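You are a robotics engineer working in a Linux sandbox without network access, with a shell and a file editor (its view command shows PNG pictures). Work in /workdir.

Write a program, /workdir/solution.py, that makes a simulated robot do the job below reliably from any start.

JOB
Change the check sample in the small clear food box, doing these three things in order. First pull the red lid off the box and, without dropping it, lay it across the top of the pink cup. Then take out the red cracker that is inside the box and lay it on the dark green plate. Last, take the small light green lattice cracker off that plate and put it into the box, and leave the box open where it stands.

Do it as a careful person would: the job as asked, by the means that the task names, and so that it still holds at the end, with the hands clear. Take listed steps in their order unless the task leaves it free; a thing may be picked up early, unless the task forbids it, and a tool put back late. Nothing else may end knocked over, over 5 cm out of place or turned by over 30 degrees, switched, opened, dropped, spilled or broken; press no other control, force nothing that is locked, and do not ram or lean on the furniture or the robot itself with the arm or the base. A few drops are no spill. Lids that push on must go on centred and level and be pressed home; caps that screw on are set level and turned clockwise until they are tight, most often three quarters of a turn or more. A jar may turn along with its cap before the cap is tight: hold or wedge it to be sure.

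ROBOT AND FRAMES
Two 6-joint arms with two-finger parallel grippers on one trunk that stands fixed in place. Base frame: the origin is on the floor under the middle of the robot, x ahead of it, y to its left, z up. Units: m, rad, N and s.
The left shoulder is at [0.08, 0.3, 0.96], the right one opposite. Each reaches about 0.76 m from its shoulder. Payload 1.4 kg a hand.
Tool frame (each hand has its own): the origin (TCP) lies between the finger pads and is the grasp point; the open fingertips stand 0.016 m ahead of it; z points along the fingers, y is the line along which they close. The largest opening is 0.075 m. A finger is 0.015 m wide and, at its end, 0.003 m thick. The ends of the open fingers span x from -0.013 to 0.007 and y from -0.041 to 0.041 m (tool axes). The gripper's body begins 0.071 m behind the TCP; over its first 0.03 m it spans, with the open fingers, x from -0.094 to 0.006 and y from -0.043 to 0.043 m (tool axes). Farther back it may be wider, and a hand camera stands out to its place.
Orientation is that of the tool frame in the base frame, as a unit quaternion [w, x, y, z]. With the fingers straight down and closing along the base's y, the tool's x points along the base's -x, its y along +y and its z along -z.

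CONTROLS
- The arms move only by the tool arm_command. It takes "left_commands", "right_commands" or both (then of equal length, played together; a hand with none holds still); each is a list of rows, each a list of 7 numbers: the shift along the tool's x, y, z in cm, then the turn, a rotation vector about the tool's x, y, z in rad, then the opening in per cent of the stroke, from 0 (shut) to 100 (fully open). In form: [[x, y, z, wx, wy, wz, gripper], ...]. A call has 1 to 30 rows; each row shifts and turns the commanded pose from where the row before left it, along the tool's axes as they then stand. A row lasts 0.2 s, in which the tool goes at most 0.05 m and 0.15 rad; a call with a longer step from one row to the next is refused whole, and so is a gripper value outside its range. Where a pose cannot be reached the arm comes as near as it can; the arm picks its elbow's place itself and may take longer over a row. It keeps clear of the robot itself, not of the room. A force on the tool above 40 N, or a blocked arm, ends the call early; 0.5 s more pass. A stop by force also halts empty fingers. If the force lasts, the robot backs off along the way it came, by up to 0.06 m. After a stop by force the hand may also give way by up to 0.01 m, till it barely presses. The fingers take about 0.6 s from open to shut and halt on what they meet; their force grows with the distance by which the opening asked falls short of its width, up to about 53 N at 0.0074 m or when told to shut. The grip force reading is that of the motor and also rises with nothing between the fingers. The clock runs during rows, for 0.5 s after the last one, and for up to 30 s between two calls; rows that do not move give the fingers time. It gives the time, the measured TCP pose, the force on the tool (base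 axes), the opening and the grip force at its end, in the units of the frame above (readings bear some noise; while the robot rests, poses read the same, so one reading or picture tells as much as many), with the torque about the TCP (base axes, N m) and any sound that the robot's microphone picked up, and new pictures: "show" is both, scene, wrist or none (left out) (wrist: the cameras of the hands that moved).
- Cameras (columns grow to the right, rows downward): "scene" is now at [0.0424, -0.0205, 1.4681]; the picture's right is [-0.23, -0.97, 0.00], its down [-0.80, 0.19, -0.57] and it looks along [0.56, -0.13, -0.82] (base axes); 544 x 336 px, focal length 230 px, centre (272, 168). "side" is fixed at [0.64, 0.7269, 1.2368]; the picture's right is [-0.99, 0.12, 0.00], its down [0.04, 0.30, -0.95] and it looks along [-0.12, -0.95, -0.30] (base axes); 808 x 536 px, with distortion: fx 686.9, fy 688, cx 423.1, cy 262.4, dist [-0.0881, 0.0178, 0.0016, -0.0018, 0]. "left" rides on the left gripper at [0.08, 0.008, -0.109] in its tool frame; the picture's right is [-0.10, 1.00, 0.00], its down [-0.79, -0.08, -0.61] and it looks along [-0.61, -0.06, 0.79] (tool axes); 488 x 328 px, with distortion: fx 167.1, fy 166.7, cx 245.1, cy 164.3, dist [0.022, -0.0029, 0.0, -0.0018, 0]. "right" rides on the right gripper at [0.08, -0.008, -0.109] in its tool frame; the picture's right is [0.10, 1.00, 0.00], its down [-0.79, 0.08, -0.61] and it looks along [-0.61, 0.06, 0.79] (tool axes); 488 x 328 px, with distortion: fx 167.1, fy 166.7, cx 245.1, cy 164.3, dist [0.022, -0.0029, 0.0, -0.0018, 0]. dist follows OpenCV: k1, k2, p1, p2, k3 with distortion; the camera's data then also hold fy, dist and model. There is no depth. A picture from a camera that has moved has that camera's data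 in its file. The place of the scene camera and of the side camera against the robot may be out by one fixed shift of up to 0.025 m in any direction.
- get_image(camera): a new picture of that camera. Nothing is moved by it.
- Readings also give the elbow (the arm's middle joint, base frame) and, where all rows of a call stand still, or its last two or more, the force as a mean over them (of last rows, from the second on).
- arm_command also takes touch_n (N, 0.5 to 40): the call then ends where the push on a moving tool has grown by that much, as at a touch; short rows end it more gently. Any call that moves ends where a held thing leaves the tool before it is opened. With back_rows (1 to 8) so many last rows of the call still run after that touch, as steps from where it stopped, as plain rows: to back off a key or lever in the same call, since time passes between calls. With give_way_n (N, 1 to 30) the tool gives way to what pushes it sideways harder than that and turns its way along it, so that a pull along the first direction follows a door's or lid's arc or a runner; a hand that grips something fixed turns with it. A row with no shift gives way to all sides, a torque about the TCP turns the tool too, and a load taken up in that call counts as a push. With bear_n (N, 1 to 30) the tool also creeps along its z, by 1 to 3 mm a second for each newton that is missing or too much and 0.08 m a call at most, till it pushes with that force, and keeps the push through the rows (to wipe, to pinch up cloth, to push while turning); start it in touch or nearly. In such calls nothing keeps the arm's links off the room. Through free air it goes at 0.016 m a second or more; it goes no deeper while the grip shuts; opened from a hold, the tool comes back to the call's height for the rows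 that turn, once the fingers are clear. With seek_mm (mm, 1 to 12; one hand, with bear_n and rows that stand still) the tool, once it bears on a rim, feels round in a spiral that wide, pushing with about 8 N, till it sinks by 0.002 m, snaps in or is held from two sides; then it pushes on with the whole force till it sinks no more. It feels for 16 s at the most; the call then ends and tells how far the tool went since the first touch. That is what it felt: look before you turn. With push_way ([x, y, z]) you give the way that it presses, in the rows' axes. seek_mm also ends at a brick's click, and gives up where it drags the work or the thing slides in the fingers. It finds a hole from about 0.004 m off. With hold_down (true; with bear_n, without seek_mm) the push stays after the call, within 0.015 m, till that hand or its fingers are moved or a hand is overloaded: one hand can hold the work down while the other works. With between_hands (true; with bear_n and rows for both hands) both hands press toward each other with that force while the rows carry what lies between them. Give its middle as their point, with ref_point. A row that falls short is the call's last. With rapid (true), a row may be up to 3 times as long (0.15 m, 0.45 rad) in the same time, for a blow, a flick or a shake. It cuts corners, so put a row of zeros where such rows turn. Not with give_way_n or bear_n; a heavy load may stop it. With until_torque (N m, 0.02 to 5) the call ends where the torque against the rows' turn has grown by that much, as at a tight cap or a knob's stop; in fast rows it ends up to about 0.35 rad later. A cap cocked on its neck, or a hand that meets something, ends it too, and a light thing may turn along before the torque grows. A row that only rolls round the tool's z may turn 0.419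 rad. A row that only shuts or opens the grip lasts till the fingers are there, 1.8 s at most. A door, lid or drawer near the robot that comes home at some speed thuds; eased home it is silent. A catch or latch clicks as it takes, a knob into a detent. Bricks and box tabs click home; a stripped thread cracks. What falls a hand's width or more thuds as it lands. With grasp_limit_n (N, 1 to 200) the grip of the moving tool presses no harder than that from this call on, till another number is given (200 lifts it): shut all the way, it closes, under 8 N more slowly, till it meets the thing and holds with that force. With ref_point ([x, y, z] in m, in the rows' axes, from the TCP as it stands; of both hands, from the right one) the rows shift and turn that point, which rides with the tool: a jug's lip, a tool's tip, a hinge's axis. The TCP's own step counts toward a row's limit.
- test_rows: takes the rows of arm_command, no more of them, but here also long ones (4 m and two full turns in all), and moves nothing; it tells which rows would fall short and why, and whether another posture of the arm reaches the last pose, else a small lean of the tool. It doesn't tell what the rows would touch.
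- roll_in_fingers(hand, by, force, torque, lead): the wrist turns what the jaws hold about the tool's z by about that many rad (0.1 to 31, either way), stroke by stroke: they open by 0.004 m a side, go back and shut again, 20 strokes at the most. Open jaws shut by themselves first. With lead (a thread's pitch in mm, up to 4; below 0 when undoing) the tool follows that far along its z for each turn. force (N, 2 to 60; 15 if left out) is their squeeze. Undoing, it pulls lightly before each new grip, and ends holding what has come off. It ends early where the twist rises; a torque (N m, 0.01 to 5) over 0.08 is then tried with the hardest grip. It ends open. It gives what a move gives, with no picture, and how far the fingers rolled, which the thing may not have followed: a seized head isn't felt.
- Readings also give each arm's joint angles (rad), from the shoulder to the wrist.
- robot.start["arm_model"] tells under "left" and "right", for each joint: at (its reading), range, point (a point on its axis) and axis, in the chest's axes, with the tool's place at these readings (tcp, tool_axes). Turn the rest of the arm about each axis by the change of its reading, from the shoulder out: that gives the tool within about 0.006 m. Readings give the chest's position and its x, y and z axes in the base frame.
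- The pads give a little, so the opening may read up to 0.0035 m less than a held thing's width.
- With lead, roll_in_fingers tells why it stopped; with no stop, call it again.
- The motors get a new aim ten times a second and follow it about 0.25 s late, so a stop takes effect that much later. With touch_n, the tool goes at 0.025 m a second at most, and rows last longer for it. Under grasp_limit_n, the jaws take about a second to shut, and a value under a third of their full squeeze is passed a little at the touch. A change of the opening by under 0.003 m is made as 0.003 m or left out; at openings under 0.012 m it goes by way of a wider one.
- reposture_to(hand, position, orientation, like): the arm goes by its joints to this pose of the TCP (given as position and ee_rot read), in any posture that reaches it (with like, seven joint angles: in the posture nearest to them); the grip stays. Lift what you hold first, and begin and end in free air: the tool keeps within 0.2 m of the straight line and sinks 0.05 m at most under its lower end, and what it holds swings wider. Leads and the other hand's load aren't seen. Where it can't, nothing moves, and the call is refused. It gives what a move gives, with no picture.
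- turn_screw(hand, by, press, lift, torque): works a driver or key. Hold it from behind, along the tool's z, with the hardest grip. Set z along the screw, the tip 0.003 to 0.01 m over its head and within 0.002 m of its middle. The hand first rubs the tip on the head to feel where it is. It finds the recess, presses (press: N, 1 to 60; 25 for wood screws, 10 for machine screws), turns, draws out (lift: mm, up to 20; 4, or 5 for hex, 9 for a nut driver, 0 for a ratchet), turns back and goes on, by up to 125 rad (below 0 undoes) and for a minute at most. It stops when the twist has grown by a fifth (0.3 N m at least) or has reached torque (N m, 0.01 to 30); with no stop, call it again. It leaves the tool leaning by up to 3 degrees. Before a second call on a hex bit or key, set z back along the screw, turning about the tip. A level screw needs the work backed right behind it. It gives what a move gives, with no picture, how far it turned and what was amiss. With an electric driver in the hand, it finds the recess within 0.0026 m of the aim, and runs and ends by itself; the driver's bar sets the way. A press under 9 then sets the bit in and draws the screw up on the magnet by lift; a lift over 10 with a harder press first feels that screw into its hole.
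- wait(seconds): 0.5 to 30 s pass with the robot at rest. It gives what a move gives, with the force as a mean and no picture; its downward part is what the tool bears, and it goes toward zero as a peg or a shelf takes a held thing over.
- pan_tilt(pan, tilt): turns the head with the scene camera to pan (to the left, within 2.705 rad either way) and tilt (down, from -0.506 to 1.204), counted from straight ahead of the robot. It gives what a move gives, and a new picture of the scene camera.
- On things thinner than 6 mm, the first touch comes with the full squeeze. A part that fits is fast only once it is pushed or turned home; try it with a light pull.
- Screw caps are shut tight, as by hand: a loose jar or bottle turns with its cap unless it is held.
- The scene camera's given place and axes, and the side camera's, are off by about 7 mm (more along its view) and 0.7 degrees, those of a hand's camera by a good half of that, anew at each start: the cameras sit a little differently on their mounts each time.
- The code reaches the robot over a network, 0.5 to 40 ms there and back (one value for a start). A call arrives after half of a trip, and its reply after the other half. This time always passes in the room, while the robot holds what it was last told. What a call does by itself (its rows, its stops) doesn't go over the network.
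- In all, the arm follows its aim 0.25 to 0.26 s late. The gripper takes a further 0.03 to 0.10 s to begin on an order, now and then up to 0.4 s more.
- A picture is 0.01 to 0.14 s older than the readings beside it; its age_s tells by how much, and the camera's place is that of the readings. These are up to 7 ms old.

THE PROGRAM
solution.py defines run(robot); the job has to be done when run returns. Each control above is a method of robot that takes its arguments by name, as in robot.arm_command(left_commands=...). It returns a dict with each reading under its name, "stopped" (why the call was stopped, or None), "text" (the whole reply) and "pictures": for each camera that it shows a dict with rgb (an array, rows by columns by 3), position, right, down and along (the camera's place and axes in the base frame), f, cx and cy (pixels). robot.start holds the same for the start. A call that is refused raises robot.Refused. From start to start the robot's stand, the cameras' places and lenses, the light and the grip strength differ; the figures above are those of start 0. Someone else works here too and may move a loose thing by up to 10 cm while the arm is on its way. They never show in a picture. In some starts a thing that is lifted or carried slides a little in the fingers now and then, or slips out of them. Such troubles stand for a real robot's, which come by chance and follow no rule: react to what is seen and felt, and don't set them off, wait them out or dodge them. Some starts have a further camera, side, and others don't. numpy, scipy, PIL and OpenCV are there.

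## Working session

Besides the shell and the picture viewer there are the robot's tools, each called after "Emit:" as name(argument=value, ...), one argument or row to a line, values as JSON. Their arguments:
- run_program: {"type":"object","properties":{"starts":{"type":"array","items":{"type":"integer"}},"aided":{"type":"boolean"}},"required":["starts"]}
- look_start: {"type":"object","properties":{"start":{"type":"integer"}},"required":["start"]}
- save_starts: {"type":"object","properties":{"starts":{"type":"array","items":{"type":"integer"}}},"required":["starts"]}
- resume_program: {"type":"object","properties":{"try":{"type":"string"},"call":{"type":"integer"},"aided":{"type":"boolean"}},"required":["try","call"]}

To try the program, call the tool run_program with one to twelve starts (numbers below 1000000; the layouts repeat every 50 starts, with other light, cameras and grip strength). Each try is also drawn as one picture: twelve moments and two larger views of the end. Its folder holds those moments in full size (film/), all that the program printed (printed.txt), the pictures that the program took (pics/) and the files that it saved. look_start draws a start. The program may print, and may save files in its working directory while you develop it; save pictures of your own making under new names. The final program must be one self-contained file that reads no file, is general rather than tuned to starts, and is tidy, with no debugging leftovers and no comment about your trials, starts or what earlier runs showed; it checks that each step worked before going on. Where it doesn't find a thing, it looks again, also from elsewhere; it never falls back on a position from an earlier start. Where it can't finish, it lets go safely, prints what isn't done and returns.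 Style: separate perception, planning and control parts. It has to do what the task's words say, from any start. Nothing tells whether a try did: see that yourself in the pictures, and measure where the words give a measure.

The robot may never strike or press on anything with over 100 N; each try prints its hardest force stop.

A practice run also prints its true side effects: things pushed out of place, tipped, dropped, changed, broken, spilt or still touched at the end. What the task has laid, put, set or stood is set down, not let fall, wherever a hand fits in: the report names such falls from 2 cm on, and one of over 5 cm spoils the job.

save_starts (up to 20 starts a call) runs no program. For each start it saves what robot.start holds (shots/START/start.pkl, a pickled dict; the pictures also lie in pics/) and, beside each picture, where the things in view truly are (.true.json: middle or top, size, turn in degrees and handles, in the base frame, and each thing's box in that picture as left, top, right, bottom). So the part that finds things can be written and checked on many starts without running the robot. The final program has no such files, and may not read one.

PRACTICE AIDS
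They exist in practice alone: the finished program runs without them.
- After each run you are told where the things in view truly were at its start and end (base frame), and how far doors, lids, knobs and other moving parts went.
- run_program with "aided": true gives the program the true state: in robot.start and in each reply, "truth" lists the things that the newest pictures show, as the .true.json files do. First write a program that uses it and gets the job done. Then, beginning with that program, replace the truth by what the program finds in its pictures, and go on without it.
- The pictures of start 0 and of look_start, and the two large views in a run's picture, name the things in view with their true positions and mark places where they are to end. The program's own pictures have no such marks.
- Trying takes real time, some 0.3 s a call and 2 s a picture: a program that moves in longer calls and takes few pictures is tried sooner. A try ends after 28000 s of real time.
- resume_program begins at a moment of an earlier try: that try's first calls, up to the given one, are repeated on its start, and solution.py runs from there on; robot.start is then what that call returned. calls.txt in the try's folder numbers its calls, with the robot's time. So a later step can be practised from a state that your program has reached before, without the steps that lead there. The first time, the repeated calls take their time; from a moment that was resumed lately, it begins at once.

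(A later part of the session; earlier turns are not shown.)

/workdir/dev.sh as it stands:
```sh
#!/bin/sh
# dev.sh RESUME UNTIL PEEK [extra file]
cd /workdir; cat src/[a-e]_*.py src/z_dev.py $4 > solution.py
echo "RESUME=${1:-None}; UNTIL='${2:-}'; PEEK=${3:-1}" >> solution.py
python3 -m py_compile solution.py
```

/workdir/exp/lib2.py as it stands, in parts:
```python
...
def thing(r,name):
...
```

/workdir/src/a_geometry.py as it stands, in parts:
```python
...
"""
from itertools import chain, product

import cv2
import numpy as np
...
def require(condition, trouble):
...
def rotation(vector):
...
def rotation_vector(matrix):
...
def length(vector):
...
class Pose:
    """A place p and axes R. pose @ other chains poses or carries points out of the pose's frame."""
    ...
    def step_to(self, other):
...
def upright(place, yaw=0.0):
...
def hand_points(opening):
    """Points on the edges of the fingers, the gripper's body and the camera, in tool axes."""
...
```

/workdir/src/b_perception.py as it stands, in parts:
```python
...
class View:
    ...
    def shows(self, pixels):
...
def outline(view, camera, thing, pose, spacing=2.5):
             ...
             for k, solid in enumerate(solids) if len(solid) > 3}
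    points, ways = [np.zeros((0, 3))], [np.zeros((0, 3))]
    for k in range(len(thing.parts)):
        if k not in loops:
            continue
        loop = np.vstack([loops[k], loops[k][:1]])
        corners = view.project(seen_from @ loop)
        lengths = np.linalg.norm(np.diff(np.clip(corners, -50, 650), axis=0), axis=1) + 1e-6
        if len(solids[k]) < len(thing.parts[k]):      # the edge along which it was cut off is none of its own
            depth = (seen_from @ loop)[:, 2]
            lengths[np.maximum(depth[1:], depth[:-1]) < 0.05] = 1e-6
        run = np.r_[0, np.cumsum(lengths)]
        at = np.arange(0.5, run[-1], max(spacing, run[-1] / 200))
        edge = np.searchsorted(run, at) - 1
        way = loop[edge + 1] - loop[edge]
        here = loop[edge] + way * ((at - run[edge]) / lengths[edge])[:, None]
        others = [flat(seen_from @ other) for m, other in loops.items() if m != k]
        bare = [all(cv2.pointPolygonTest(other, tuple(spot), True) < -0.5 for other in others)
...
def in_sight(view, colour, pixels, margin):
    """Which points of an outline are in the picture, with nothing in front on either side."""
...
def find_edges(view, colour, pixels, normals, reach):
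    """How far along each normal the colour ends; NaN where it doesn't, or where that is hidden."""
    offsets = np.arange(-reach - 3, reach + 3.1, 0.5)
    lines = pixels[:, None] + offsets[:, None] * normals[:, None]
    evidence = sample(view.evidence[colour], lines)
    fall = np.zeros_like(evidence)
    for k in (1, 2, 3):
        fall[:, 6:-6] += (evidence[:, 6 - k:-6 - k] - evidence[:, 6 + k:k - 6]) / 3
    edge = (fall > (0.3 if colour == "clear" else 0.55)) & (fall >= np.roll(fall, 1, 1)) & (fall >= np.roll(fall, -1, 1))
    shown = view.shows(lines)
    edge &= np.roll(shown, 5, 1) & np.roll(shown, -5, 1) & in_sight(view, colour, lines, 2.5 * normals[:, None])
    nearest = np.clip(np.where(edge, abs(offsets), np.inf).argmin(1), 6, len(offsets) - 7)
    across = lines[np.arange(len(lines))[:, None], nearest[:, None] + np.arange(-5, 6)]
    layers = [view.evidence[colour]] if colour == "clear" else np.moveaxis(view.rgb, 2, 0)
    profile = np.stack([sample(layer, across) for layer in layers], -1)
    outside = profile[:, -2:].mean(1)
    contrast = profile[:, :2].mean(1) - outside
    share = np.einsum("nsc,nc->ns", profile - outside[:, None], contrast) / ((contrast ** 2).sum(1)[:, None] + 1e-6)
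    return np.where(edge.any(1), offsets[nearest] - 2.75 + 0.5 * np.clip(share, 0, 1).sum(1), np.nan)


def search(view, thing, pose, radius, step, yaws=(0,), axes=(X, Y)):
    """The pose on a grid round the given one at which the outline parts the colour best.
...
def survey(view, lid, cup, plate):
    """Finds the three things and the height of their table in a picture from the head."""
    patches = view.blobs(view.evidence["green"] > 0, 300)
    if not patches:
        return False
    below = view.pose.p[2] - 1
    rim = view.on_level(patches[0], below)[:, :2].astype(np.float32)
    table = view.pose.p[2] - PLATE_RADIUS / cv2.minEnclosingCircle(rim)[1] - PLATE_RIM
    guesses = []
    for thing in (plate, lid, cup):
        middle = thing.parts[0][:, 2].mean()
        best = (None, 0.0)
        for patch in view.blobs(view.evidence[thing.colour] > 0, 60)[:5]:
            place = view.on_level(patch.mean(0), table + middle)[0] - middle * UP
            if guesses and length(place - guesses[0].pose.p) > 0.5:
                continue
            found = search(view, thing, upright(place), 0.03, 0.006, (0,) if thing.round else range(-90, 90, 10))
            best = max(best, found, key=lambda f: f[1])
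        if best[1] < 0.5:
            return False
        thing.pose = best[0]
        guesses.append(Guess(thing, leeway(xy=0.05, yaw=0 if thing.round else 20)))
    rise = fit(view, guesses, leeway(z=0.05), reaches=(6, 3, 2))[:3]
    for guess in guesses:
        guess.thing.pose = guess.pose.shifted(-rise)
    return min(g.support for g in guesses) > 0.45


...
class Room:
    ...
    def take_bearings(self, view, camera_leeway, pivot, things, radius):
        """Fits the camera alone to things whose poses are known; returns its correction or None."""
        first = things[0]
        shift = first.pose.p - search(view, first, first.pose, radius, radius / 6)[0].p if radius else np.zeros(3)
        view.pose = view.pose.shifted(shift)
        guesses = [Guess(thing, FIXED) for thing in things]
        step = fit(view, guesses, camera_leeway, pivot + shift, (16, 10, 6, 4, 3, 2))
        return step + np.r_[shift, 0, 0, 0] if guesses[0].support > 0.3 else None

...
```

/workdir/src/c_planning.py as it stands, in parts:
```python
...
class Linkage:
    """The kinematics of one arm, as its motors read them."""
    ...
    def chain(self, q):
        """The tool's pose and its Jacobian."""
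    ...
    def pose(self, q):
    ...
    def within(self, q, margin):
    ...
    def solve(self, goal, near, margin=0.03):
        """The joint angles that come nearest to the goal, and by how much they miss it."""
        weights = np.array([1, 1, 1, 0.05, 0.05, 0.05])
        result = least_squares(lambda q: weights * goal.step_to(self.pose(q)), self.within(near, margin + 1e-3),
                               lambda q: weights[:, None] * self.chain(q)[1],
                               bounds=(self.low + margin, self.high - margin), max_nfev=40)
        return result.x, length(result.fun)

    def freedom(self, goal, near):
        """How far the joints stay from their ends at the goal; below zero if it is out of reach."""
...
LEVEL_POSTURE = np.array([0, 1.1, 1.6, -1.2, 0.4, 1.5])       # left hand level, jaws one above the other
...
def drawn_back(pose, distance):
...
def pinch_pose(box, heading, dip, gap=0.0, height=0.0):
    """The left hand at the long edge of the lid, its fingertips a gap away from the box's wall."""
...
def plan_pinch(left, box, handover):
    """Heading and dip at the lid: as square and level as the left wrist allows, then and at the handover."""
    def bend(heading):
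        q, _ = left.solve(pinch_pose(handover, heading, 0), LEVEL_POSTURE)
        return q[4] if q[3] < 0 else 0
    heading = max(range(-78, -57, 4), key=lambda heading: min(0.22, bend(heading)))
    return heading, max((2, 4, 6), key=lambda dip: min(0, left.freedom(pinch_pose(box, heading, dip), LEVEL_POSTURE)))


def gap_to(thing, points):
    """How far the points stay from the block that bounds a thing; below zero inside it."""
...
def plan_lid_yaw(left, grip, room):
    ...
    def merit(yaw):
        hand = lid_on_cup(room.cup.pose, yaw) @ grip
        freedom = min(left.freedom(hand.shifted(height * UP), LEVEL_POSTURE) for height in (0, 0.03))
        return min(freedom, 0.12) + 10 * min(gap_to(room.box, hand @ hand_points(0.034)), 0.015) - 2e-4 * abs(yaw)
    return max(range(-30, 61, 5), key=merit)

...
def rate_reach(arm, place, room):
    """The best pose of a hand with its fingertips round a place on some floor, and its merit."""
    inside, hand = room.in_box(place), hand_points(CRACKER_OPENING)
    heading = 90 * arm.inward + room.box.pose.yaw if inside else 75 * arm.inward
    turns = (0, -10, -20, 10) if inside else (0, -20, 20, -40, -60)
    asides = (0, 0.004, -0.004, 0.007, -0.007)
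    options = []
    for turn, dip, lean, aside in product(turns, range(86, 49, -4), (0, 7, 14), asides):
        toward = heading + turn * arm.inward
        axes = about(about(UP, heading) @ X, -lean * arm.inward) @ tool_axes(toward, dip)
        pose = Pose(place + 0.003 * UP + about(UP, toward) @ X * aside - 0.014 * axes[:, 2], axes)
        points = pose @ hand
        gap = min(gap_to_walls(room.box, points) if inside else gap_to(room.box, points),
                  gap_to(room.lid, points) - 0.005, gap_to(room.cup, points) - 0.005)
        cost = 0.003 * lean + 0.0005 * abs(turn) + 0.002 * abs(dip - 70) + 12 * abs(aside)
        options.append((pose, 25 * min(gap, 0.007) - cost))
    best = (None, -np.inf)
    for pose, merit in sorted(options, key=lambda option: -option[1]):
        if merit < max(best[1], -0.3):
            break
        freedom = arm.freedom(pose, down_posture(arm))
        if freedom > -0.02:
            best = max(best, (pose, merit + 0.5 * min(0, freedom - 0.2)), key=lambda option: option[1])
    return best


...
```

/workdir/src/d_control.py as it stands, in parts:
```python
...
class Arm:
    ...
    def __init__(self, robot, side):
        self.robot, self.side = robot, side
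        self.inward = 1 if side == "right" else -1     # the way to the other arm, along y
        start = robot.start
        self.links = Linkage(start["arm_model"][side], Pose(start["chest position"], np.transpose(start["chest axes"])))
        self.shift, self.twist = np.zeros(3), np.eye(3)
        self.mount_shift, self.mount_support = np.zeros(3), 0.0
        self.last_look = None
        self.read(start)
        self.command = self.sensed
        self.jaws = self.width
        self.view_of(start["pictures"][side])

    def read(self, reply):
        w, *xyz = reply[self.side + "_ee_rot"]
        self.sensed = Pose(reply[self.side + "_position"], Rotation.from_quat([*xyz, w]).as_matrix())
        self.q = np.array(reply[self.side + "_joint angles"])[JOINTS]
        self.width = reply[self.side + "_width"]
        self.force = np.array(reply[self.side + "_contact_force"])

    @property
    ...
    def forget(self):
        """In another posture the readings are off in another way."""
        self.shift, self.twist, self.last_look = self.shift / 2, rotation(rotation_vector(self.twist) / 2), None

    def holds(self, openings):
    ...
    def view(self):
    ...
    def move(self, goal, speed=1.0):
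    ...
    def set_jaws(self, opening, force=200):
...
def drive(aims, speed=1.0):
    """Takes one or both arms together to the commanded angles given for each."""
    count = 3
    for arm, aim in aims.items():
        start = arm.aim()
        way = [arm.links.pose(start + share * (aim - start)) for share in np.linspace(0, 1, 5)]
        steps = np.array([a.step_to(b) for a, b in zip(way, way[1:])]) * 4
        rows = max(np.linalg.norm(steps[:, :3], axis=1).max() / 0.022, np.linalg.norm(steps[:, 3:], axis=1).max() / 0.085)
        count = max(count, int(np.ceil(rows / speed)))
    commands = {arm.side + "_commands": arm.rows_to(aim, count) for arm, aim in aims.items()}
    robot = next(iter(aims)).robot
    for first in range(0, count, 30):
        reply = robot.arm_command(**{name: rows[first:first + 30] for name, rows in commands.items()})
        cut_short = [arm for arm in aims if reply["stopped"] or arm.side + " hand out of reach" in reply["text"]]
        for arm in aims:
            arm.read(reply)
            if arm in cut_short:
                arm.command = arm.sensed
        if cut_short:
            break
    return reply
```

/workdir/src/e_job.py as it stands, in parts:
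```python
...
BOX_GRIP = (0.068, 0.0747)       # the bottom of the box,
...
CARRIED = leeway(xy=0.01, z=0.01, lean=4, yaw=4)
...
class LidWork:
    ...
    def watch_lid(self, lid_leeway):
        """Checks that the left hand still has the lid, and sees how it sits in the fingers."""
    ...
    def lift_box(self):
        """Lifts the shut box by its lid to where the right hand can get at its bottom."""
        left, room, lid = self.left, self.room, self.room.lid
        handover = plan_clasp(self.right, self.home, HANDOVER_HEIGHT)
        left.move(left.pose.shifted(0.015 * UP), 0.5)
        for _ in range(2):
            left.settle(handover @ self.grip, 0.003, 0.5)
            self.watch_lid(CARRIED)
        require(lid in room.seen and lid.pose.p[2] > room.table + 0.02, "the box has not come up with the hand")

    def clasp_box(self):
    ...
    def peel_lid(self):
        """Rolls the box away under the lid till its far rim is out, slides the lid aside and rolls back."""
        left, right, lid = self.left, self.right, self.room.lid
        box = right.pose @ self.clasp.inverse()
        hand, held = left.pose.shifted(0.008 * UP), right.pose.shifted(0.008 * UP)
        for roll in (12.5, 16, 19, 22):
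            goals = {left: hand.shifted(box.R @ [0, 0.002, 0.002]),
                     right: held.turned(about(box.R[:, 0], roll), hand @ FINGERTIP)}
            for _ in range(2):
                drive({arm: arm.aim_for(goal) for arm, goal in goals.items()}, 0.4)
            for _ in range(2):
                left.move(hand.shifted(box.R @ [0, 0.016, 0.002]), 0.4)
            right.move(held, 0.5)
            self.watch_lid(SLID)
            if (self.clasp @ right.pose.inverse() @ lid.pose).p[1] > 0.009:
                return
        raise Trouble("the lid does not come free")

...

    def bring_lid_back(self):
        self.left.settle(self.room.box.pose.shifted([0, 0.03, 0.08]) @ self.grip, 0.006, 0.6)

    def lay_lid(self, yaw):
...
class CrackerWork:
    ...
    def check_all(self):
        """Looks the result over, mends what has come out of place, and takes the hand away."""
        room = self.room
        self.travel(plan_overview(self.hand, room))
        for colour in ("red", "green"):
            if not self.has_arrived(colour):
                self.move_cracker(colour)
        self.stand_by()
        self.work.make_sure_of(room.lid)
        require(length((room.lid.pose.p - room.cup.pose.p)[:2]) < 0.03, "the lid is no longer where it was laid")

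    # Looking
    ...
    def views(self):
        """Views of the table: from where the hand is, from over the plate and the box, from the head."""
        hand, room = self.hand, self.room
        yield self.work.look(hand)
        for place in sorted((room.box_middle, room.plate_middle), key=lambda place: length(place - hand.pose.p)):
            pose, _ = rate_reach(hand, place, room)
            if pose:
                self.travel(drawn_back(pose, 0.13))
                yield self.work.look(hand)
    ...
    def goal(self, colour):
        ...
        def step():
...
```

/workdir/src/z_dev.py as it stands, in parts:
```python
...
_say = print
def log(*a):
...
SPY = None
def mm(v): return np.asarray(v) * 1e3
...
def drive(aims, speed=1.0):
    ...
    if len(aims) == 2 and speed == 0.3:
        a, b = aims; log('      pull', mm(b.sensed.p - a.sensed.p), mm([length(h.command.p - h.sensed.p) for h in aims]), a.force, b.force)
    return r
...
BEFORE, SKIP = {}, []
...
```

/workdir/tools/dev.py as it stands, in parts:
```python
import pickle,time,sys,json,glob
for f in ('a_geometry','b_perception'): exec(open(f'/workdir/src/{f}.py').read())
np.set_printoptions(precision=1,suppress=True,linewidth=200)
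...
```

```bash
cd /workdir; for s in 21 22 23 24; do echo "-- $s"; grep -A3 "SHIFT" runs/057_start$s/log.txt | grep -v "settle" | awk '/SHIFT (green|clear)/{p=3} p&&p--' | cut -c1-175; grep "elsewhere" runs/057_start$s/log.txt; awk '/== lay_lid/,/== take_out/' runs/057_start$s/log.txt | grep look | sed 's/.*lid \[\(.*\)\] y.*tip.*lid\*/\1 */' | cut -c1-70; done
```

```text
-- 21
   SHIFT green plate [ 63.9 -48.2   0. ]
[141] look r err [-1.4 -6.5 -1.2] [ 0.8 -0.8 -0.8] seen blp box [410.9  81.7 798.5] y-4.1 plate [ 408.6 -132.3] tip [ 442.9 -203.2  965.7] food box*[409  78 830] y-6 t0
[143] look r err [-4.  -2.7 -0.8] [ 0.9 -1.  -2.2] seen bl box [405.4  81.  798.5] y-7.9 plate [ 408.6 -132.3] tip [405.2  55.3 893.9] food box*[409  78 830] y-6 t0
   SHIFT clear box [-55.9 -42.1   0. ]
[174] look r err [-1.4 -8.6 -1.2] [ 1.1 -0.9  0.7] seen blp box [387.1  79.1 798.5] y-4.3 plate [ 407.2 -135.1] tip [ 376.5 -122.6  893.2] food box*[408  74 830] y-6 t0
      spot green True [ 405.8 -136.5  804.5] green*[ 409 -130  814] y-90 t0
      elsewhere [0. 8. 0.] 0.33 near 0.32
555.6  -6.3 911.4 *[559  -1 914] y-13 t2
555.6  -6.5 895.5 *[559  -2 899] y-13 t1
554.9  -6.4 895.3 *[559  -2 898] y-13 t0
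-- 22
   SHIFT green plate [ 77.5 -19.8   0. ]
[133] look r err [  0.3 -13.2   6.1] [ 1.4 -3.4  0.7] seen blp box [451.7  30.3 803.7] y-9.7 plate [ 461.7 -191.7] tip [ 516.9 -235.9  972.4] food box*[453  35 830] y-12 t0
[136] look r err [-5.2 -5.7  6.4] [ 2.  -1.7 -0.2] seen bl box [452.   27.6 803.7] y-11.5 plate [ 461.7 -191.7] tip [439.8   4.5 895.3] food box*[453  35 830] y-12 t0
   SHIFT clear box [-30.7 -62.9   0. ]
[163] look r err [-0.5 -8.5  6.3] [ 1.1 -3.4  0.5] seen blp box [445.1  35.7 803.7] y-7.4 plate [ 460.  -189.5] tip [ 399.7 -227.4  897.6] food box*[453  35 830] y-12 t0
      spot green True [ 460.1 -186.8  809.7] green*[ 460 -180  814] y-90 t0
      elsewhere [ 24. -32.   0.] 0.26 near 0.21
606.9 -58.5 917.2 *[607 -51 915] y-19 t2
606.7 -58.2 900.9 *[606 -51 899] y-19 t1
607.  -58.  899.4 *[606 -51 898] y-19 t0
-- 23
   SHIFT green plate [-78.3  16.6   0. ]
[130] look r err [-5.8 -8.6  2.8] [-0.5  1.9  1.7] seen blp box [433.   85.2 805.5] y-7.2 plate [ 453.5 -132.7] tip [ 341.4 -136.8  974.5] food box*[442  80 830] y-8 t0
[132] look r err [-10.2  -7.8   1.7] [-0.5  1.  -0.7] seen bl box [430.8  83.8 805.5] y-9.5 plate [ 453.5 -132.7] tip [424.8  52.8 897.2] food box*[442  80 830] y-8 t0
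   SHIFT clear box [ 69.3 -10.1   0. ]
[161] look l err [-3.1  9.7  5.4] [2.  4.  4.3] seen blp box [439.1  78.1 805.5] y-8.6 plate [ 454.9 -132.7] tip [475.9 102.6 973.4] food box*[440  81 830] y-9 t0
      elsewhere [ 8. -8.  0.] 0.76 near 0.75
599.7  -0.1 919.1 *[613  -1 913] y-1 t0
600.9  -0.  903.9 *[613  -1 898] y0 t0
600.   -0.4 904.  *[613  -2 898] y0 t0
-- 24
   SHIFT green plate [-56.1 -57.    0. ]
[138] look r err [ 1.5 -6.6 -1.3] [-3.1 -0.6 -1.2] seen blp box [497.7  35.9 797.1] y-14.3 plate [ 513.1 -183.7] tip [ 439.3 -261.1  957.7] food box*[496  33 830] y-15 t0
[141] look r err [ 0.2 -0.8 -1.9] [-2.4 -0.7 -1.8] seen bl box [498.   34.2 797.1] y-15.1 plate [ 513.1 -183.7] tip [488.8   6.1 884.3] food box*[496  33 830] y-15 t0
   SHIFT clear box [70.  -2.3  0. ]
[172] look r err [ 3.1 -4.  -4.1] [-3.4 -0.4 -2.1] seen blp box [504.2  34.9 797.1] y-16.2 plate [ 515.5 -184.6] tip [ 546.1 -192.7  889.7] food box*[496  31 830] y-15 t0
      spot green True [ 515.8 -184.2  803.1] green*[ 510 -180  814] y-90 t0
      elsewhere [0. 0. 0.] 0.79 near 0.79
664.2 -46.4 909.5 *[660 -51 912] y-2 t1
663.9 -46.6 896.2 *[659 -51 899] y-2 t1
663.3 -46.5 896.2 *[659 -51 898] y-2 t0
```

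```bash
cd /workdir; cat > exp/m2.py <<'EOF'

# emulated slips: the jaws are opened behind the program's back
def _slip(arm, opening=0.05, back=0.0, force=200):
    log('   SLIP', arm.side, mm(arm.pose.p))
    p = arm.pose
    arm.set_jaws(opening)
    if back: arm.move(drawn_back(arm.pose, back), 0.6)
    arm.set_jaws(0, force)
def _case():
    return CASES[int(round(SPY.truth['food box']['centre'][0] * 100)), int(round(SPY.truth['food box']['centre'][1] * 100))]
def _setup(j):
    case = _case(); log('CASE', case); _say('CASE', case)
    if case == 'lift': BEFORE['clasp_box'] = lambda j: _slip(j.left, 0.045, 0.012)
    if case == 'left_pull': BEFORE['pull_lid'] = lambda j: _slip(j.left, 0.04, 0.02)
    if case == 'right_pull': BEFORE['pull_lid'] = lambda j: _slip(j.right, 0.075, 0.045)
    if case == 'left_peel': BEFORE['peel_lid'] = lambda j: _slip(j.left, 0.04, 0.02)
    if case == 'right_peel': BEFORE['peel_lid'] = lambda j: _slip(j.right, 0.075, 0.045)
    if case == 'carry': BEFORE['bring_lid_to_cup'] = lambda j: _slip(j.left, 0.04, 0.02)
    if case == 'hook': BEFORE['set_box_back'] = lambda j: _slip(j.left, 0.04, 0.02)
BEFORE['find_things'] = _setup
CASES = {(50, 3): 'lift', (45, 13): 'left_pull', (50, 8): 'right_pull', (40, 8): 'left_peel', (45, 3): 'right_peel', (45, 8): 'carry'}
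EOF
./dev.sh None "take_out_red" 1 exp/m2.py && echo built
```

```text
built
```

Emit:
run_program(
  starts=[0,1,2,3,4,5],
  aided=true,
)

```text
start 0: the program ran to its end; ended at 147 s after 158 calls; force stops 0; side effects: none; picture: runs/058_start0/film.png
truly, at the start (base frame, m): food box middle [0.5, 0.03, 0.83], turned 0.0 degrees; cracker middle [0.5, 0.03, 0.812], turned -90.0 degrees; side plate middle [0.51, -0.18, 0.81], turned -90.0 degrees; cracker middle [0.51, -0.18, 0.814], turned -90.0 degrees; marker pen middle [0.63, -0.351, 0.808], turned -90.0 degrees; lid middle [0.5, 0.03, 0.859], turned 0.0 degrees; marker cap middle [0.682, -0.351, 0.809], turned -90.0 degrees; top left chest drawer middle [0.554, 0.194, 0.644], slid to 0.0 (shut 0.0, open 0.343); top right chest drawer middle [0.554, -0.194, 0.644], slid to 0.0 (shut 0.0, open 0.343); dial middle [0.71, -0.3, 0.848], turned to 0.0 degrees (shut 0.0, open 355.0); kitchen timer middle [0.71, -0.3, 0.817], turned -90.0 degrees; plastic cup middle [0.66, -0.05, 0.85], turned -90.0 degrees; tumbler middle [0.78, 0.33, 0.846], turned -90.0 degrees; dish cloth middle [0.582, 0.638, 0.801], its own corners [[0.478, 0.747, 0.801], [0.472, 0.54, 0.801], [0.681, 0.533, 0.801], [0.686, 0.74, 0.802]], 100% lying open
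truly, at the end (base frame, m): food box middle [0.491, 0.024, 0.83], turned -17.0 degrees; cracker middle [0.484, 0.007, 0.812], turned -116.0 degrees; side plate middle [0.51, -0.18, 0.81], turned -90.0 degrees; cracker middle [0.51, -0.18, 0.814], turned -90.0 degrees; lid middle [0.663, -0.05, 0.898], turned -4.0 degrees; plastic cup middle [0.66, -0.05, 0.85], turned -90.0 degrees; tumbler middle [0.78, 0.33, 0.846], turned -90.0 degrees; top left chest drawer middle [0.554, 0.194, 0.644], slid to 0.0 (shut 0.0, open 0.343); top right chest drawer middle [0.554, -0.194, 0.644], slid to 0.0 (shut 0.0, open 0.343); marker pen middle [0.63, -0.351, 0.808], turned -90.0 degrees; dial middle [0.71, -0.3, 0.848], turned to 0.0 degrees (shut 0.0, open 355.0); kitchen timer middle [0.71, -0.3, 0.817], turned -90.0 degrees; marker cap middle [0.682, -0.351, 0.809], turned -90.0 degrees
truly, parts that move: top left chest drawer slides from 0 (shut) to 343 (open) mm: 0 at the start, 0 to 0 on the way, 0 at the end; top right chest drawer slides from 0 (shut) to 343 (open) mm: 0 at the start, 0 to 0 on the way, 0 at the end; dial turns from 0 (shut) to 355 (open) degrees: 0 at the start, 0 to 0 on the way, 0 at the end; middle left chest drawer slides from 0 (shut) to 343 (open) mm: 0 at the start, 0 to 0 on the way, 0 at the end
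CASE lift
Trying again: the lid has slipped from the left hand.

start 1: the program ran to its end; ended at 151 s after 149 calls; force stops 0; side effects: none; picture: runs/058_start1/film.png
truly, at the start (base frame, m): food box middle [0.45, 0.13, 0.83], turned 0.0 degrees; cracker middle [0.45, 0.13, 0.812], turned -90.0 degrees; side plate middle [0.46, -0.08, 0.81], turned -90.0 degrees; cracker middle [0.46, -0.08, 0.814], turned -90.0 degrees; lid middle [0.45, 0.13, 0.859], turned 0.0 degrees; marker pen middle [0.58, -0.251, 0.808], turned -90.0 degrees; marker cap middle [0.632, -0.251, 0.809], turned -90.0 degrees; top left chest drawer middle [0.504, 0.294, 0.644], slid to 0.0 (shut 0.0, open 0.343); dial middle [0.66, -0.2, 0.848], turned to 0.0 degrees (shut 0.0, open 355.0); kitchen timer middle [0.66, -0.2, 0.817], turned -90.0 degrees; plastic cup middle [0.61, 0.05, 0.85], turned -90.0 degrees; top right chest drawer middle [0.504, -0.094, 0.644], slid to 0.0 (shut 0.0, open 0.343); tumbler middle [0.73, 0.43, 0.846], turned -90.0 degrees
truly, at the end (base frame, m): food box middle [0.445, 0.124, 0.83], turned -7.0 degrees; cracker middle [0.449, 0.122, 0.812], turned -97.0 degrees; side plate middle [0.46, -0.08, 0.81], turned -90.0 degrees; cracker middle [0.46, -0.08, 0.814], turned -90.0 degrees; lid middle [0.612, 0.05, 0.898], turned -9.0 degrees; plastic cup middle [0.61, 0.05, 0.85], turned -90.0 degrees; top left chest drawer middle [0.504, 0.294, 0.644], slid to 0.0 (shut 0.0, open 0.343); tumbler middle [0.73, 0.43, 0.846], turned -90.0 degrees; marker pen middle [0.58, -0.251, 0.808], turned -90.0 degrees; top right chest drawer middle [0.504, -0.094, 0.644], slid to 0.0 (shut 0.0, open 0.343); dial middle [0.66, -0.2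, 0.848], turned to 0.0 degrees (shut 0.0, open 355.0); kitchen timer middle [0.66, -0.2, 0.817], turned -90.0 degrees; marker cap middle [0.632, -0.251, 0.809], turned -90.0 degrees
truly, parts that move: top left chest drawer slides from 0 (shut) to 343 (open) mm: 0 at the start, 0 to 0 on the way, 0 at the end; dial turns from 0 (shut) to 355 (open) degrees: 0 at the start, 0 to 0 on the way, 0 at the end; top right chest drawer slides from 0 (shut) to 343 (open) mm: 0 at the start, 0 to 0 on the way, 0 at the end; middle left chest drawer slides from 0 (shut) to 343 (open) mm: 0 at the start, 0 to 0 on the way, 0 at the end
CASE left_pull
Trying again: a hand has slipped off in the pull.

start 2: the program ran to its end; ended at 190 s after 198 calls; force stops 0; side effects: none; picture: runs/058_start2/film.png
truly, at the start (base frame, m): food box middle [0.5, 0.08, 0.83], turned 0.0 degrees; cracker middle [0.5, 0.08, 0.812], turned -90.0 degrees; side plate middle [0.51, -0.13, 0.81], turned -90.0 degrees; cracker middle [0.51, -0.13, 0.814], turned -90.0 degrees; marker pen middle [0.63, -0.301, 0.808], turned -90.0 degrees; lid middle [0.5, 0.08, 0.859], turned 0.0 degrees; marker cap middle [0.682, -0.301, 0.809], turned -90.0 degrees; top left chest drawer middle [0.554, 0.244, 0.644], slid to 0.0 (shut 0.0, open 0.343); dial middle [0.71, -0.25, 0.848], turned to 0.0 degrees (shut 0.0, open 355.0); kitchen timer middle [0.71, -0.25, 0.817], turned -90.0 degrees; top right chest drawer middle [0.554, -0.144, 0.644], slid to 0.0 (shut 0.0, open 0.343); tumbler middle [0.78, 0.38, 0.846], turned -90.0 degrees; plastic cup middle [0.66, 0.0, 0.85], turned -90.0 degrees; dish cloth middle [0.582, 0.688, 0.801], its own corners [[0.478, 0.797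, 0.801], [0.472, 0.59, 0.801], [0.681, 0.583, 0.801], [0.686, 0.79, 0.802]], 100% lying open
truly, at the end (base frame, m): food box middle [0.497, 0.079, 0.83], turned -9.0 degrees; cracker middle [0.498, 0.076, 0.812], turned -99.0 degrees; side plate middle [0.51, -0.13, 0.81], turned -90.0 degrees; cracker middle [0.51, -0.13, 0.814], turned -90.0 degrees; lid middle [0.658, 0.0, 0.898], turned -13.0 degrees; plastic cup middle [0.66, 0.0, 0.85], turned -90.0 degrees; top left chest drawer middle [0.554, 0.244, 0.644], slid to 0.0 (shut 0.0, open 0.343); tumbler middle [0.78, 0.38, 0.846], turned -90.0 degrees; top right chest drawer middle [0.554, -0.144, 0.644], slid to 0.0 (shut 0.0, open 0.343); marker pen middle [0.63, -0.301, 0.808], turned -90.0 degrees; dial middle [0.71, -0.25, 0.848], turned to 0.0 degrees (shut 0.0, open 355.0); kitchen timer middle [0.71, -0.25, 0.817], turned -90.0 degrees; marker cap middle [0.682, -0.301, 0.809], turned -90.0 degrees
truly, parts that move: top left chest drawer slides from 0 (shut) to 343 (open) mm: 0 at the start, 0 to 0 on the way, 0 at the end; dial turns from 0 (shut) to 355 (open) degrees: 0 at the start, 0 to 0 on the way, 0 at the end; top right chest drawer slides from 0 (shut) to 343 (open) mm: 0 at the start, 0 to 0 on the way, 0 at the end; middle left chest drawer slides from 0 (shut) to 343 (open) mm: 0 at the start, 0 to 0 on the way, 0 at the end
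CASE right_pull
Trying again: a hand has slipped off in the pull.

start 3: the program ran to its end; ended at 165 s after 159 calls; force stops 0; side effects: none; picture: runs/058_start3/film.png
truly, at the start (base frame, m): food box middle [0.4, 0.08, 0.83], turned 0.0 degrees; cracker middle [0.4, 0.08, 0.812], turned -90.0 degrees; side plate middle [0.41, -0.13, 0.81], turned -90.0 degrees; cracker middle [0.41, -0.13, 0.814], turned -90.0 degrees; marker pen middle [0.53, -0.301, 0.808], turned -90.0 degrees; marker cap middle [0.582, -0.301, 0.809], turned -90.0 degrees; lid middle [0.4, 0.08, 0.859], turned 0.0 degrees; dial middle [0.61, -0.25, 0.848], turned to 0.0 degrees (shut 0.0, open 355.0); kitchen timer middle [0.61, -0.25, 0.817], turned -90.0 degrees; top left chest drawer middle [0.454, 0.244, 0.644], slid to 0.0 (shut 0.0, open 0.343); top right chest drawer middle [0.454, -0.144, 0.644], slid to 0.0 (shut 0.0, open 0.343); tumbler middle [0.68, 0.38, 0.846], turned -90.0 degrees; plastic cup middle [0.56, 0.0, 0.85], turned -90.0 degrees; dish cloth middle [0.482, 0.688, 0.801], its own corners [[0.378, 0.797, 0.801], [0.372, 0.59, 0.801], [0.581, 0.583, 0.801], [0.586, 0.79, 0.802]], 100% lying open
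truly, at the end (base frame, m): food box middle [0.421, 0.074, 0.83], turned -6.0 degrees; cracker middle [0.422, 0.064, 0.812], turned -97.0 degrees; side plate middle [0.41, -0.13, 0.81], turned -90.0 degrees; cracker middle [0.41, -0.13, 0.814], turned -90.0 degrees; lid middle [0.559, 0.0, 0.898], turned -18.0 degrees; plastic cup middle [0.56, 0.0, 0.85], turned -90.0 degrees; tumbler middle [0.68, 0.38, 0.846], turned -90.0 degrees; top left chest drawer middle [0.454, 0.244, 0.644], slid to 0.0 (shut 0.0, open 0.343); dial middle [0.61, -0.25, 0.848], turned to 0.0 degrees (shut 0.0, open 355.0); top right chest drawer middle [0.454, -0.144, 0.644], slid to 0.0 (shut 0.0, open 0.343); marker pen middle [0.53, -0.301, 0.808], turned -90.0 degrees; kitchen timer middle [0.61, -0.25, 0.817], turned -90.0 degrees; marker cap middle [0.582, -0.301, 0.809], turned -90.0 degrees
truly, parts that move: dial turns from 0 (shut) to 355 (open) degrees: 0 at the start, 0 to 0 on the way, 0 at the end; top left chest drawer slides from 0 (shut) to 343 (open) mm: 0 at the start, 0 to 0 on the way, 0 at the end; top right chest drawer slides from 0 (shut) to 343 (open) mm: 0 at the start, 0 to 0 on the way, 0 at the end; middle left chest drawer slides from 0 (shut) to 343 (open) mm: 0 at the start, 0 to 0 on the way, 0 at the end
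CASE left_peel
Trying again: the lid has slipped from the left hand.

start 4: the program ran to its end; ended at 227 s after 236 calls; force stops 0; side effects: none; picture: runs/058_start4/film.png
truly, at the start (base frame, m): food box middle [0.45, 0.03, 0.83], turned 0.0 degrees; cracker middle [0.45, 0.03, 0.812], turned -90.0 degrees; side plate middle [0.46, -0.18, 0.81], turned -90.0 degrees; cracker middle [0.46, -0.18, 0.814], turned -90.0 degrees; marker pen middle [0.58, -0.351, 0.808], turned -90.0 degrees; marker cap middle [0.632, -0.351, 0.809], turned -90.0 degrees; dial middle [0.66, -0.3, 0.848], turned to 0.0 degrees (shut 0.0, open 355.0); kitchen timer middle [0.66, -0.3, 0.817], turned -90.0 degrees; lid middle [0.45, 0.03, 0.859], turned 0.0 degrees; top right chest drawer middle [0.504, -0.194, 0.644], slid to 0.0 (shut 0.0, open 0.343); top left chest drawer middle [0.504, 0.194, 0.644], slid to 0.0 (shut 0.0, open 0.343); plastic cup middle [0.61, -0.05, 0.85], turned -90.0 degrees; tumbler middle [0.73, 0.33, 0.846], turned -90.0 degrees; dish cloth middle [0.532, 0.638, 0.801], its own corners [[0.428, 0.747, 0.801], [0.422, 0.54, 0.801], [0.631, 0.533, 0.801], [0.636, 0.74, 0.802]], 100% lying open
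truly, at the end (base frame, m): food box middle [0.481, 0.027, 0.83], turned -15.0 degrees; cracker middle [0.497, 0.004, 0.812], turned -172.0 degrees; side plate middle [0.461, -0.183, 0.81], turned -91.0 degrees; cracker middle [0.461, -0.183, 0.814], turned -91.0 degrees; lid middle [0.433, 0.109, 0.838], turned 12.0 degrees; plastic cup middle [0.61, -0.05, 0.85], turned -90.0 degrees; top left chest drawer middle [0.504, 0.194, 0.644], slid to 0.0 (shut 0.0, open 0.343); tumbler middle [0.73, 0.33, 0.846], turned -90.0 degrees; top right chest drawer middle [0.504, -0.194, 0.644], slid to 0.0 (shut 0.0, open 0.343); marker pen middle [0.58, -0.351, 0.808], turned -90.0 degrees
truly, parts that move: dial turns from 0 (shut) to 355 (open) degrees: 0 at the start, 0 to 0 on the way, 0 at the end; top right chest drawer slides from 0 (shut) to 343 (open) mm: 0 at the start, 0 to 0 on the way, 0 at the end; top left chest drawer slides from 0 (shut) to 343 (open) mm: 0 at the start, 0 to 0 on the way, 0 at the end
CASE right_peel
Trying again: the lid has slipped from the left hand.
Trying again: the left hand has missed the lid's edge.
Trying again: the box has been moved.
Trying again: the box has been moved.
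Giving up: the right hand has missed the box. Not done: laying the lid on the cup, laying the red cracker on the plate, putting the green cracker into the box, checking the result.

start 5: the program ran to its end; ended at 102 s after 103 calls; force stops 0; side effects: none; picture: runs/058_start5/film.png
truly, at the start (base frame, m): food box middle [0.45, 0.08, 0.83], turned 0.0 degrees; cracker middle [0.45, 0.08, 0.812], turned -90.0 degrees; side plate middle [0.46, -0.13, 0.81], turned -90.0 degrees; cracker middle [0.46, -0.13, 0.814], turned -90.0 degrees; marker pen middle [0.58, -0.301, 0.808], turned -90.0 degrees; lid middle [0.45, 0.08, 0.859], turned 0.0 degrees; marker cap middle [0.632, -0.301, 0.809], turned -90.0 degrees; dial middle [0.66, -0.25, 0.848], turned to 0.0 degrees (shut 0.0, open 355.0); top left chest drawer middle [0.504, 0.244, 0.644], slid to 0.0 (shut 0.0, open 0.343); kitchen timer middle [0.66, -0.25, 0.817], turned -90.0 degrees; top right chest drawer middle [0.504, -0.144, 0.644], slid to 0.0 (shut 0.0, open 0.343); tumbler middle [0.73, 0.38, 0.846], turned -90.0 degrees; plastic cup middle [0.61, 0.0, 0.85], turned -90.0 degrees; dish cloth middle [0.532, 0.688, 0.801], its own corners [[0.428, 0.797, 0.801], [0.422, 0.59, 0.801], [0.631, 0.583, 0.801], [0.636, 0.79, 0.802]], 100% lying open
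truly, at the end (base frame, m): food box middle [0.45, 0.078, 0.83], turned -7.0 degrees; cracker middle [0.45, 0.077, 0.812], turned -97.0 degrees; side plate middle [0.46, -0.13, 0.81], turned -90.0 degrees; cracker middle [0.46, -0.13, 0.814], turned -90.0 degrees; lid middle [0.457, 0.138, 0.842], turned -7.0 degrees; plastic cup middle [0.61, 0.0, 0.85], turned -90.0 degrees; top left chest drawer middle [0.504, 0.244, 0.644], slid to 0.0 (shut 0.0, open 0.343); tumbler middle [0.73, 0.38, 0.846], turned -90.0 degrees; top right chest drawer middle [0.504, -0.144, 0.644], slid to 0.0 (shut 0.0, open 0.343); marker pen middle [0.58, -0.301, 0.808], turned -90.0 degrees
truly, parts that move: dial turns from 0 (shut) to 355 (open) degrees: 0 at the start, 0 to 0 on the way, 0 at the end; top left chest drawer slides from 0 (shut) to 343 (open) mm: 0 at the start, 0 to 0 on the way, 0 at the end; top right chest drawer slides from 0 (shut) to 343 (open) mm: 0 at the start, 0 to 0 on the way, 0 at the end; middle left chest drawer slides from 0 (shut) to 343 (open) mm: 0 at the start, 0 to 0 on the way, 0 at the end
CASE carry
Trying again: the lid has slipped from the left hand.
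Trying again: the lid has slipped from the left hand.
Trying again: the lid has slipped from the left hand.
Giving up: the lid has slipped from the left hand. Not done: laying the lid on the cup, laying the red cracker on the plate, putting the green cracker into the box, checking the result.
```

```bash
cd /workdir; cp -r src exp/src_v4; python3 tools/mont.py view/m.png 2 640 runs/058_start4/film/11*.png runs/058_start5/film/11*.png; grep -n "SLIP\|PRINT\|^==\|lid\*\[.*food" runs/058_start4/log.txt | cut -c1-130 | sed -n '10,40p'; grep -A6 SLIP runs/058_start5/log.txt | cut -c1-150
```

```text
54:    lid*[450  28 889] y-12 t2 food box*[451  28 857] y-12 t2 red*[452  28 839] y-102 t2 green*[ 460 -180  814] y-90 t0 plastic 
55:== peel_lid call 60 t 59.6
56:   SLIP right [394.5  41.7 844.6]
63:PRINT Trying again: the lid has slipped from the left hand.
64:== regroup call 80 t 88.3
65:== put_down call 80 t 88.3
69:    lid*[442  27 869] y-13 t13 food box*[456  49 830] y3 t0 red*[463  31 812] y-94 t0 green*[ 460 -180  814] y-90 t0 plastic cu
70:    lid*[442  27 869] y-13 t13 food box*[456  49 830] y3 t0 red*[463  31 812] y-94 t0 green*[ 460 -180  814] y-90 t0 plastic cu
71:== pinch_lid call 89 t 97.6
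91:PRINT Trying again: the left hand has missed the lid's edge.
92:== regroup call 112 t 116.9
93:== put_down call 112 t 116.9
96:    lid*[441  16 868] y-11 t13 food box*[456  40 830] y7 t0 red*[464  23 812] y-91 t0 green*[ 460 -180  814] y-90 t0 plastic cu
97:    lid*[441  16 868] y-11 t13 food box*[456  40 830] y7 t0 red*[464  23 812] y-91 t0 green*[ 460 -180  814] y-90 t0 plastic cu
98:== pinch_lid call 119 t 122.3
111:PRINT Trying again: the box has been moved.
112:== regroup call 141 t 142.5
113:== put_down call 141 t 142.5
116:    lid*[442 -19 869] y5 t13 food box*[459   4 830] y8 t0 red*[461  15 812] y-89 t0 green*[ 460 -180  814] y-90 t0 plastic cup
117:    lid*[442 -19 869] y5 t13 food box*[459   4 830] y8 t0 red*[461  15 812] y-89 t0 green*[ 460 -180  814] y-90 t0 plastic cup
118:== pinch_lid call 148 t 148.1
131:PRINT Trying again: the box has been moved.
132:== regroup call 170 t 168.8
133:== put_down call 170 t 168.8
136:    lid*[459 -40 864] y7 t5 food box*[485 -37 830] y7 t0 red*[486 -18 812] y-97 t0 green*[ 460 -180  814] y-90 t0 plastic cup*
137:    lid*[459 -40 864] y7 t5 food box*[485 -37 830] y7 t0 red*[486 -18 812] y-97 t0 green*[ 460 -180  814] y-90 t0 plastic cup*
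138:== pinch_lid call 177 t 174.6
160:    lid*[462 -45 865] y10 t6 food box*[487 -40 830] y10 t0 red*[487 -21 812] y-96 t0 green*[ 461 -183  814] y-91 t0 plastic cu
161:== lift_box call 198 t 188.7
166:    lid*[447  23 889] y-13 t3 food box*[475  26 830] y-13 t0 red*[483  15 812] y-112 t0 green*[ 461 -183  814] y-91 t0 plastic
167:== clasp_box call 204 t 194.2
   SLIP left [431.7 173.2 935. ]
[91] jaws l 0.04
[93] jaws l 0.0
PRINT Trying again: the lid has slipped from the left hand.
[95] settle l n1 miss [ 0.7 -0.4  0.5] [-0.1 -0.2 -0.1] q [-0.12, 0.65, 2.33, -1.44, 0.21, 1.52]
== bring_lid_to_cup call 95 t 96.3
PRINT Trying again: the lid has slipped from the left hand.
```

View /workdir/view/m.png

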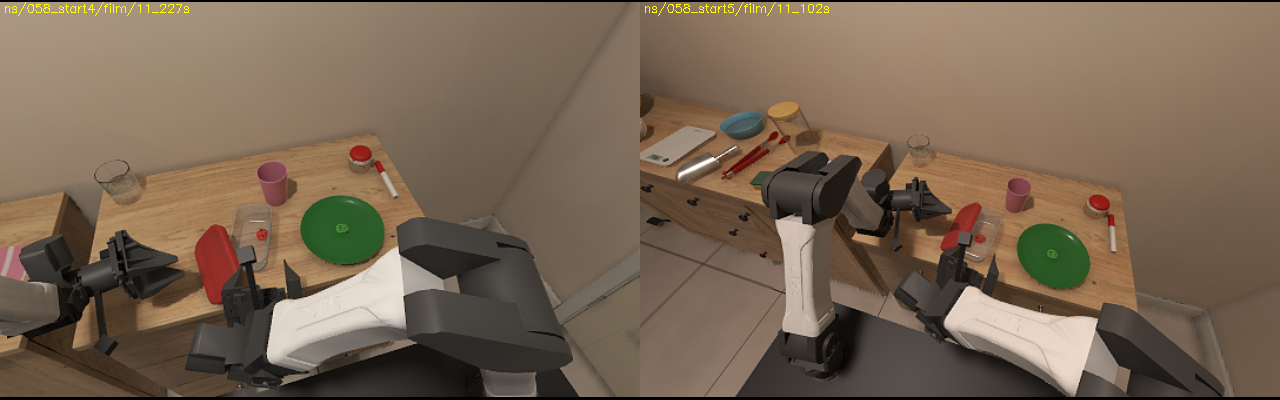

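```bash
cd /workdir; python3 - <<'EOF'
def sub(p, pairs):
    s=open(p).read()
    for a,b in pairs:
        assert s.count(a)==1, (p, a, s.count(a))
        s=s.replace(a,b)
    open(p,'w').write(s)
sub('src/e_job.py', [
('''    def bring_lid_back(self):
''','''    def bring_lid_back(self):
        self.watch_lid(CARRIED)
'''),
('''        for roll in (12.5, 16, 19, 22):
''','''        for roll in (12.5, 16, 19, 22):
            require(right.holds(BOX_GRIP), "the box has slipped from the right hand")
'''),
('''        require(lid in room.seen and lid.pose.p[2] > room.table + 0.02, "the box has not come up with the hand")
''','''        require(lid in room.seen and lid.pose.p[2] > room.table + 0.02, "the box has not come up")
'''),
('''        require(length((room.lid.pose.p - room.cup.pose.p)[:2]) < 0.03, "the lid is no longer where it was laid")
''','''        require(length((room.lid.pose.p - room.cup.pose.p)[:2]) < 0.03, "the lid is not where it was laid")
'''),
('''        for place in sorted((room.box_middle, room.plate_middle), key=lambda place: length(place - hand.pose.p)):
''','''        for place in sorted((room.box_middle, room.plate_middle), key=lambda p: length(p - hand.pose.p)):
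'''),
])
sub('src/b_perception.py', [
('''    edge = (fall > (0.3 if colour == "clear" else 0.55)) & (fall >= np.roll(fall, 1, 1)) & (fall >= np.roll(fall, -1, 1))
    shown = view.shows(lines)
    edge &= np.roll(shown, 5, 1) & np.roll(shown, -5, 1) & in_sight(view, colour, lines, 2.5 * normals[:, None])
''','''    shown = view.shows(lines)
    edge = fall > (0.3 if colour == "clear" else 0.55)
    edge &= (fall >= np.roll(fall, 1, 1)) & (fall >= np.roll(fall, -1, 1))
    edge &= np.roll(shown, 5, 1) & np.roll(shown, -5, 1)
    edge &= in_sight(view, colour, lines, 2.5 * normals[:, None])
'''),
('''    outside = profile[:, -2:].mean(1)
    contrast = profile[:, :2].mean(1) - outside
    share = np.einsum("nsc,nc->ns", profile - outside[:, None], contrast) / ((contrast ** 2).sum(1)[:, None] + 1e-6)
''','''    profile -= profile[:, -2:].mean(1, keepdims=True)
    inside = profile[:, :2].mean(1, keepdims=True)
    share = (profile * inside).sum(2) / ((inside ** 2).sum(2) + 1e-6)
'''),
('''        if len(solids[k]) < len(thing.parts[k]):      # the edge along which it was cut off is none of its own
''','''        if len(solids[k]) < len(thing.parts[k]):      # cut off near the camera: that edge is not its own
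'''),
('''            found = search(view, thing, upright(place), 0.03, 0.006, (0,) if thing.round else range(-90, 90, 10))
            best = max(best, found, key=lambda f: f[1])
''','''            yaws = (0,) if thing.round else range(-90, 90, 10)
            best = max(best, search(view, thing, upright(place), 0.03, 0.006, yaws), key=itemgetter(1))
'''),
('''        first = things[0]
        shift = first.pose.p - search(view, first, first.pose, radius, radius / 6)[0].p if radius else np.zeros(3)
''','''        first, shift = things[0], np.zeros(3)
        if radius:
            shift = first.pose.p - search(view, first, first.pose, radius, radius / 6)[0].p
'''),
])
sub('src/c_planning.py', [
('''    return heading, max((2, 4, 6), key=lambda dip: min(0, left.freedom(pinch_pose(box, heading, dip), LEVEL_POSTURE)))
''','''    dips = {dip: min(0, left.freedom(pinch_pose(box, heading, dip), LEVEL_POSTURE)) for dip in (2, 4, 6)}
    return heading, max(dips, key=dips.get)
'''),
('''        return min(freedom, 0.12) + 10 * min(gap_to(room.box, hand @ hand_points(0.034)), 0.015) - 2e-4 * abs(yaw)
''','''        gap = gap_to(room.box, hand @ hand_points(0.034))
        return min(freedom, 0.12) + 10 * min(gap, 0.015) - 2e-4 * abs(yaw)
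'''),
('''key=lambda option: -option[1]):''','''key=itemgetter(1), reverse=True):'''),
('''min(0, freedom - 0.2)), key=lambda option: option[1])''','''min(0, freedom - 0.2)), key=itemgetter(1))'''),
('''        result = least_squares(lambda q: weights * goal.step_to(self.pose(q)), self.within(near, margin + 1e-3),
                               lambda q: weights[:, None] * self.chain(q)[1],
''','''        result = least_squares(lambda q: weights * goal.step_to(self.pose(q)),
                               self.within(near, margin + 1e-3),
                               lambda q: weights[:, None] * self.chain(q)[1],
'''),
])
sub('src/d_control.py', [
('''        self.links = Linkage(start["arm_model"][side], Pose(start["chest position"], np.transpose(start["chest axes"])))
''','''        chest = Pose(start["chest position"], np.transpose(start["chest axes"]))
        self.links = Linkage(start["arm_model"][side], chest)
'''),
('''        self.force = np.array(reply[self.side + "_contact_force"])
''',''),
('''        self.shift, self.twist, self.last_look = self.shift / 2, rotation(rotation_vector(self.twist) / 2), None
''','''        self.shift, self.twist = self.shift / 2, rotation(rotation_vector(self.twist) / 2)
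        self.last_look = None
'''),
('''        steps = np.array([a.step_to(b) for a, b in zip(way, way[1:])]) * 4
        rows = max(np.linalg.norm(steps[:, :3], axis=1).max() / 0.022, np.linalg.norm(steps[:, 3:], axis=1).max() / 0.085)
''','''        steps = [4 * a.step_to(b) for a, b in zip(way, way[1:])]
        rows = max(max(length(step[:3]) / 0.022, length(step[3:]) / 0.085) for step in steps)
'''),
('''        cut_short = [arm for arm in aims if reply["stopped"] or arm.side + " hand out of reach" in reply["text"]]
''','''        cut_short = [arm for arm in aims
                     if reply["stopped"] or arm.side + " hand out of reach" in reply["text"]]
'''),
])
sub('src/a_geometry.py', [("from itertools import chain, product\n","from itertools import chain, product\nfrom operator import itemgetter\n")])
sub('src/z_dev.py', [(", a.force, b.force)",")")])
for f in 'a_geometry b_perception c_planning d_control e_job'.split():
    p=f'src/{f}.py'; s=open(p).read().strip('\n')+'\n'
    open(p,'w').write(s if f[0]=='a' else '\n\n'+s)
EOF
cat src/[a-e]_*.py > /tmp/all.py; awk 'length>110{print FILENAME": "FNR": "length": "$0}' /tmp/all.py; python3 -m pyflakes /tmp/all.py 2>&1 | head; ./dev.sh None "" 0 && echo built
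```

```text
/tmp/all.py: 513: 111:             return self.table + np.interp(radius, (0.02, 0.055, PLATE_RADIUS), (PLATE_FLOOR, 0.009, PLATE_RIM))
/tmp/all.py: 749: 111:     """A place on the plate's floor, away from what lies there and from the cup; best the one chosen before."""
python3.13: No module named pyflakes
built
```

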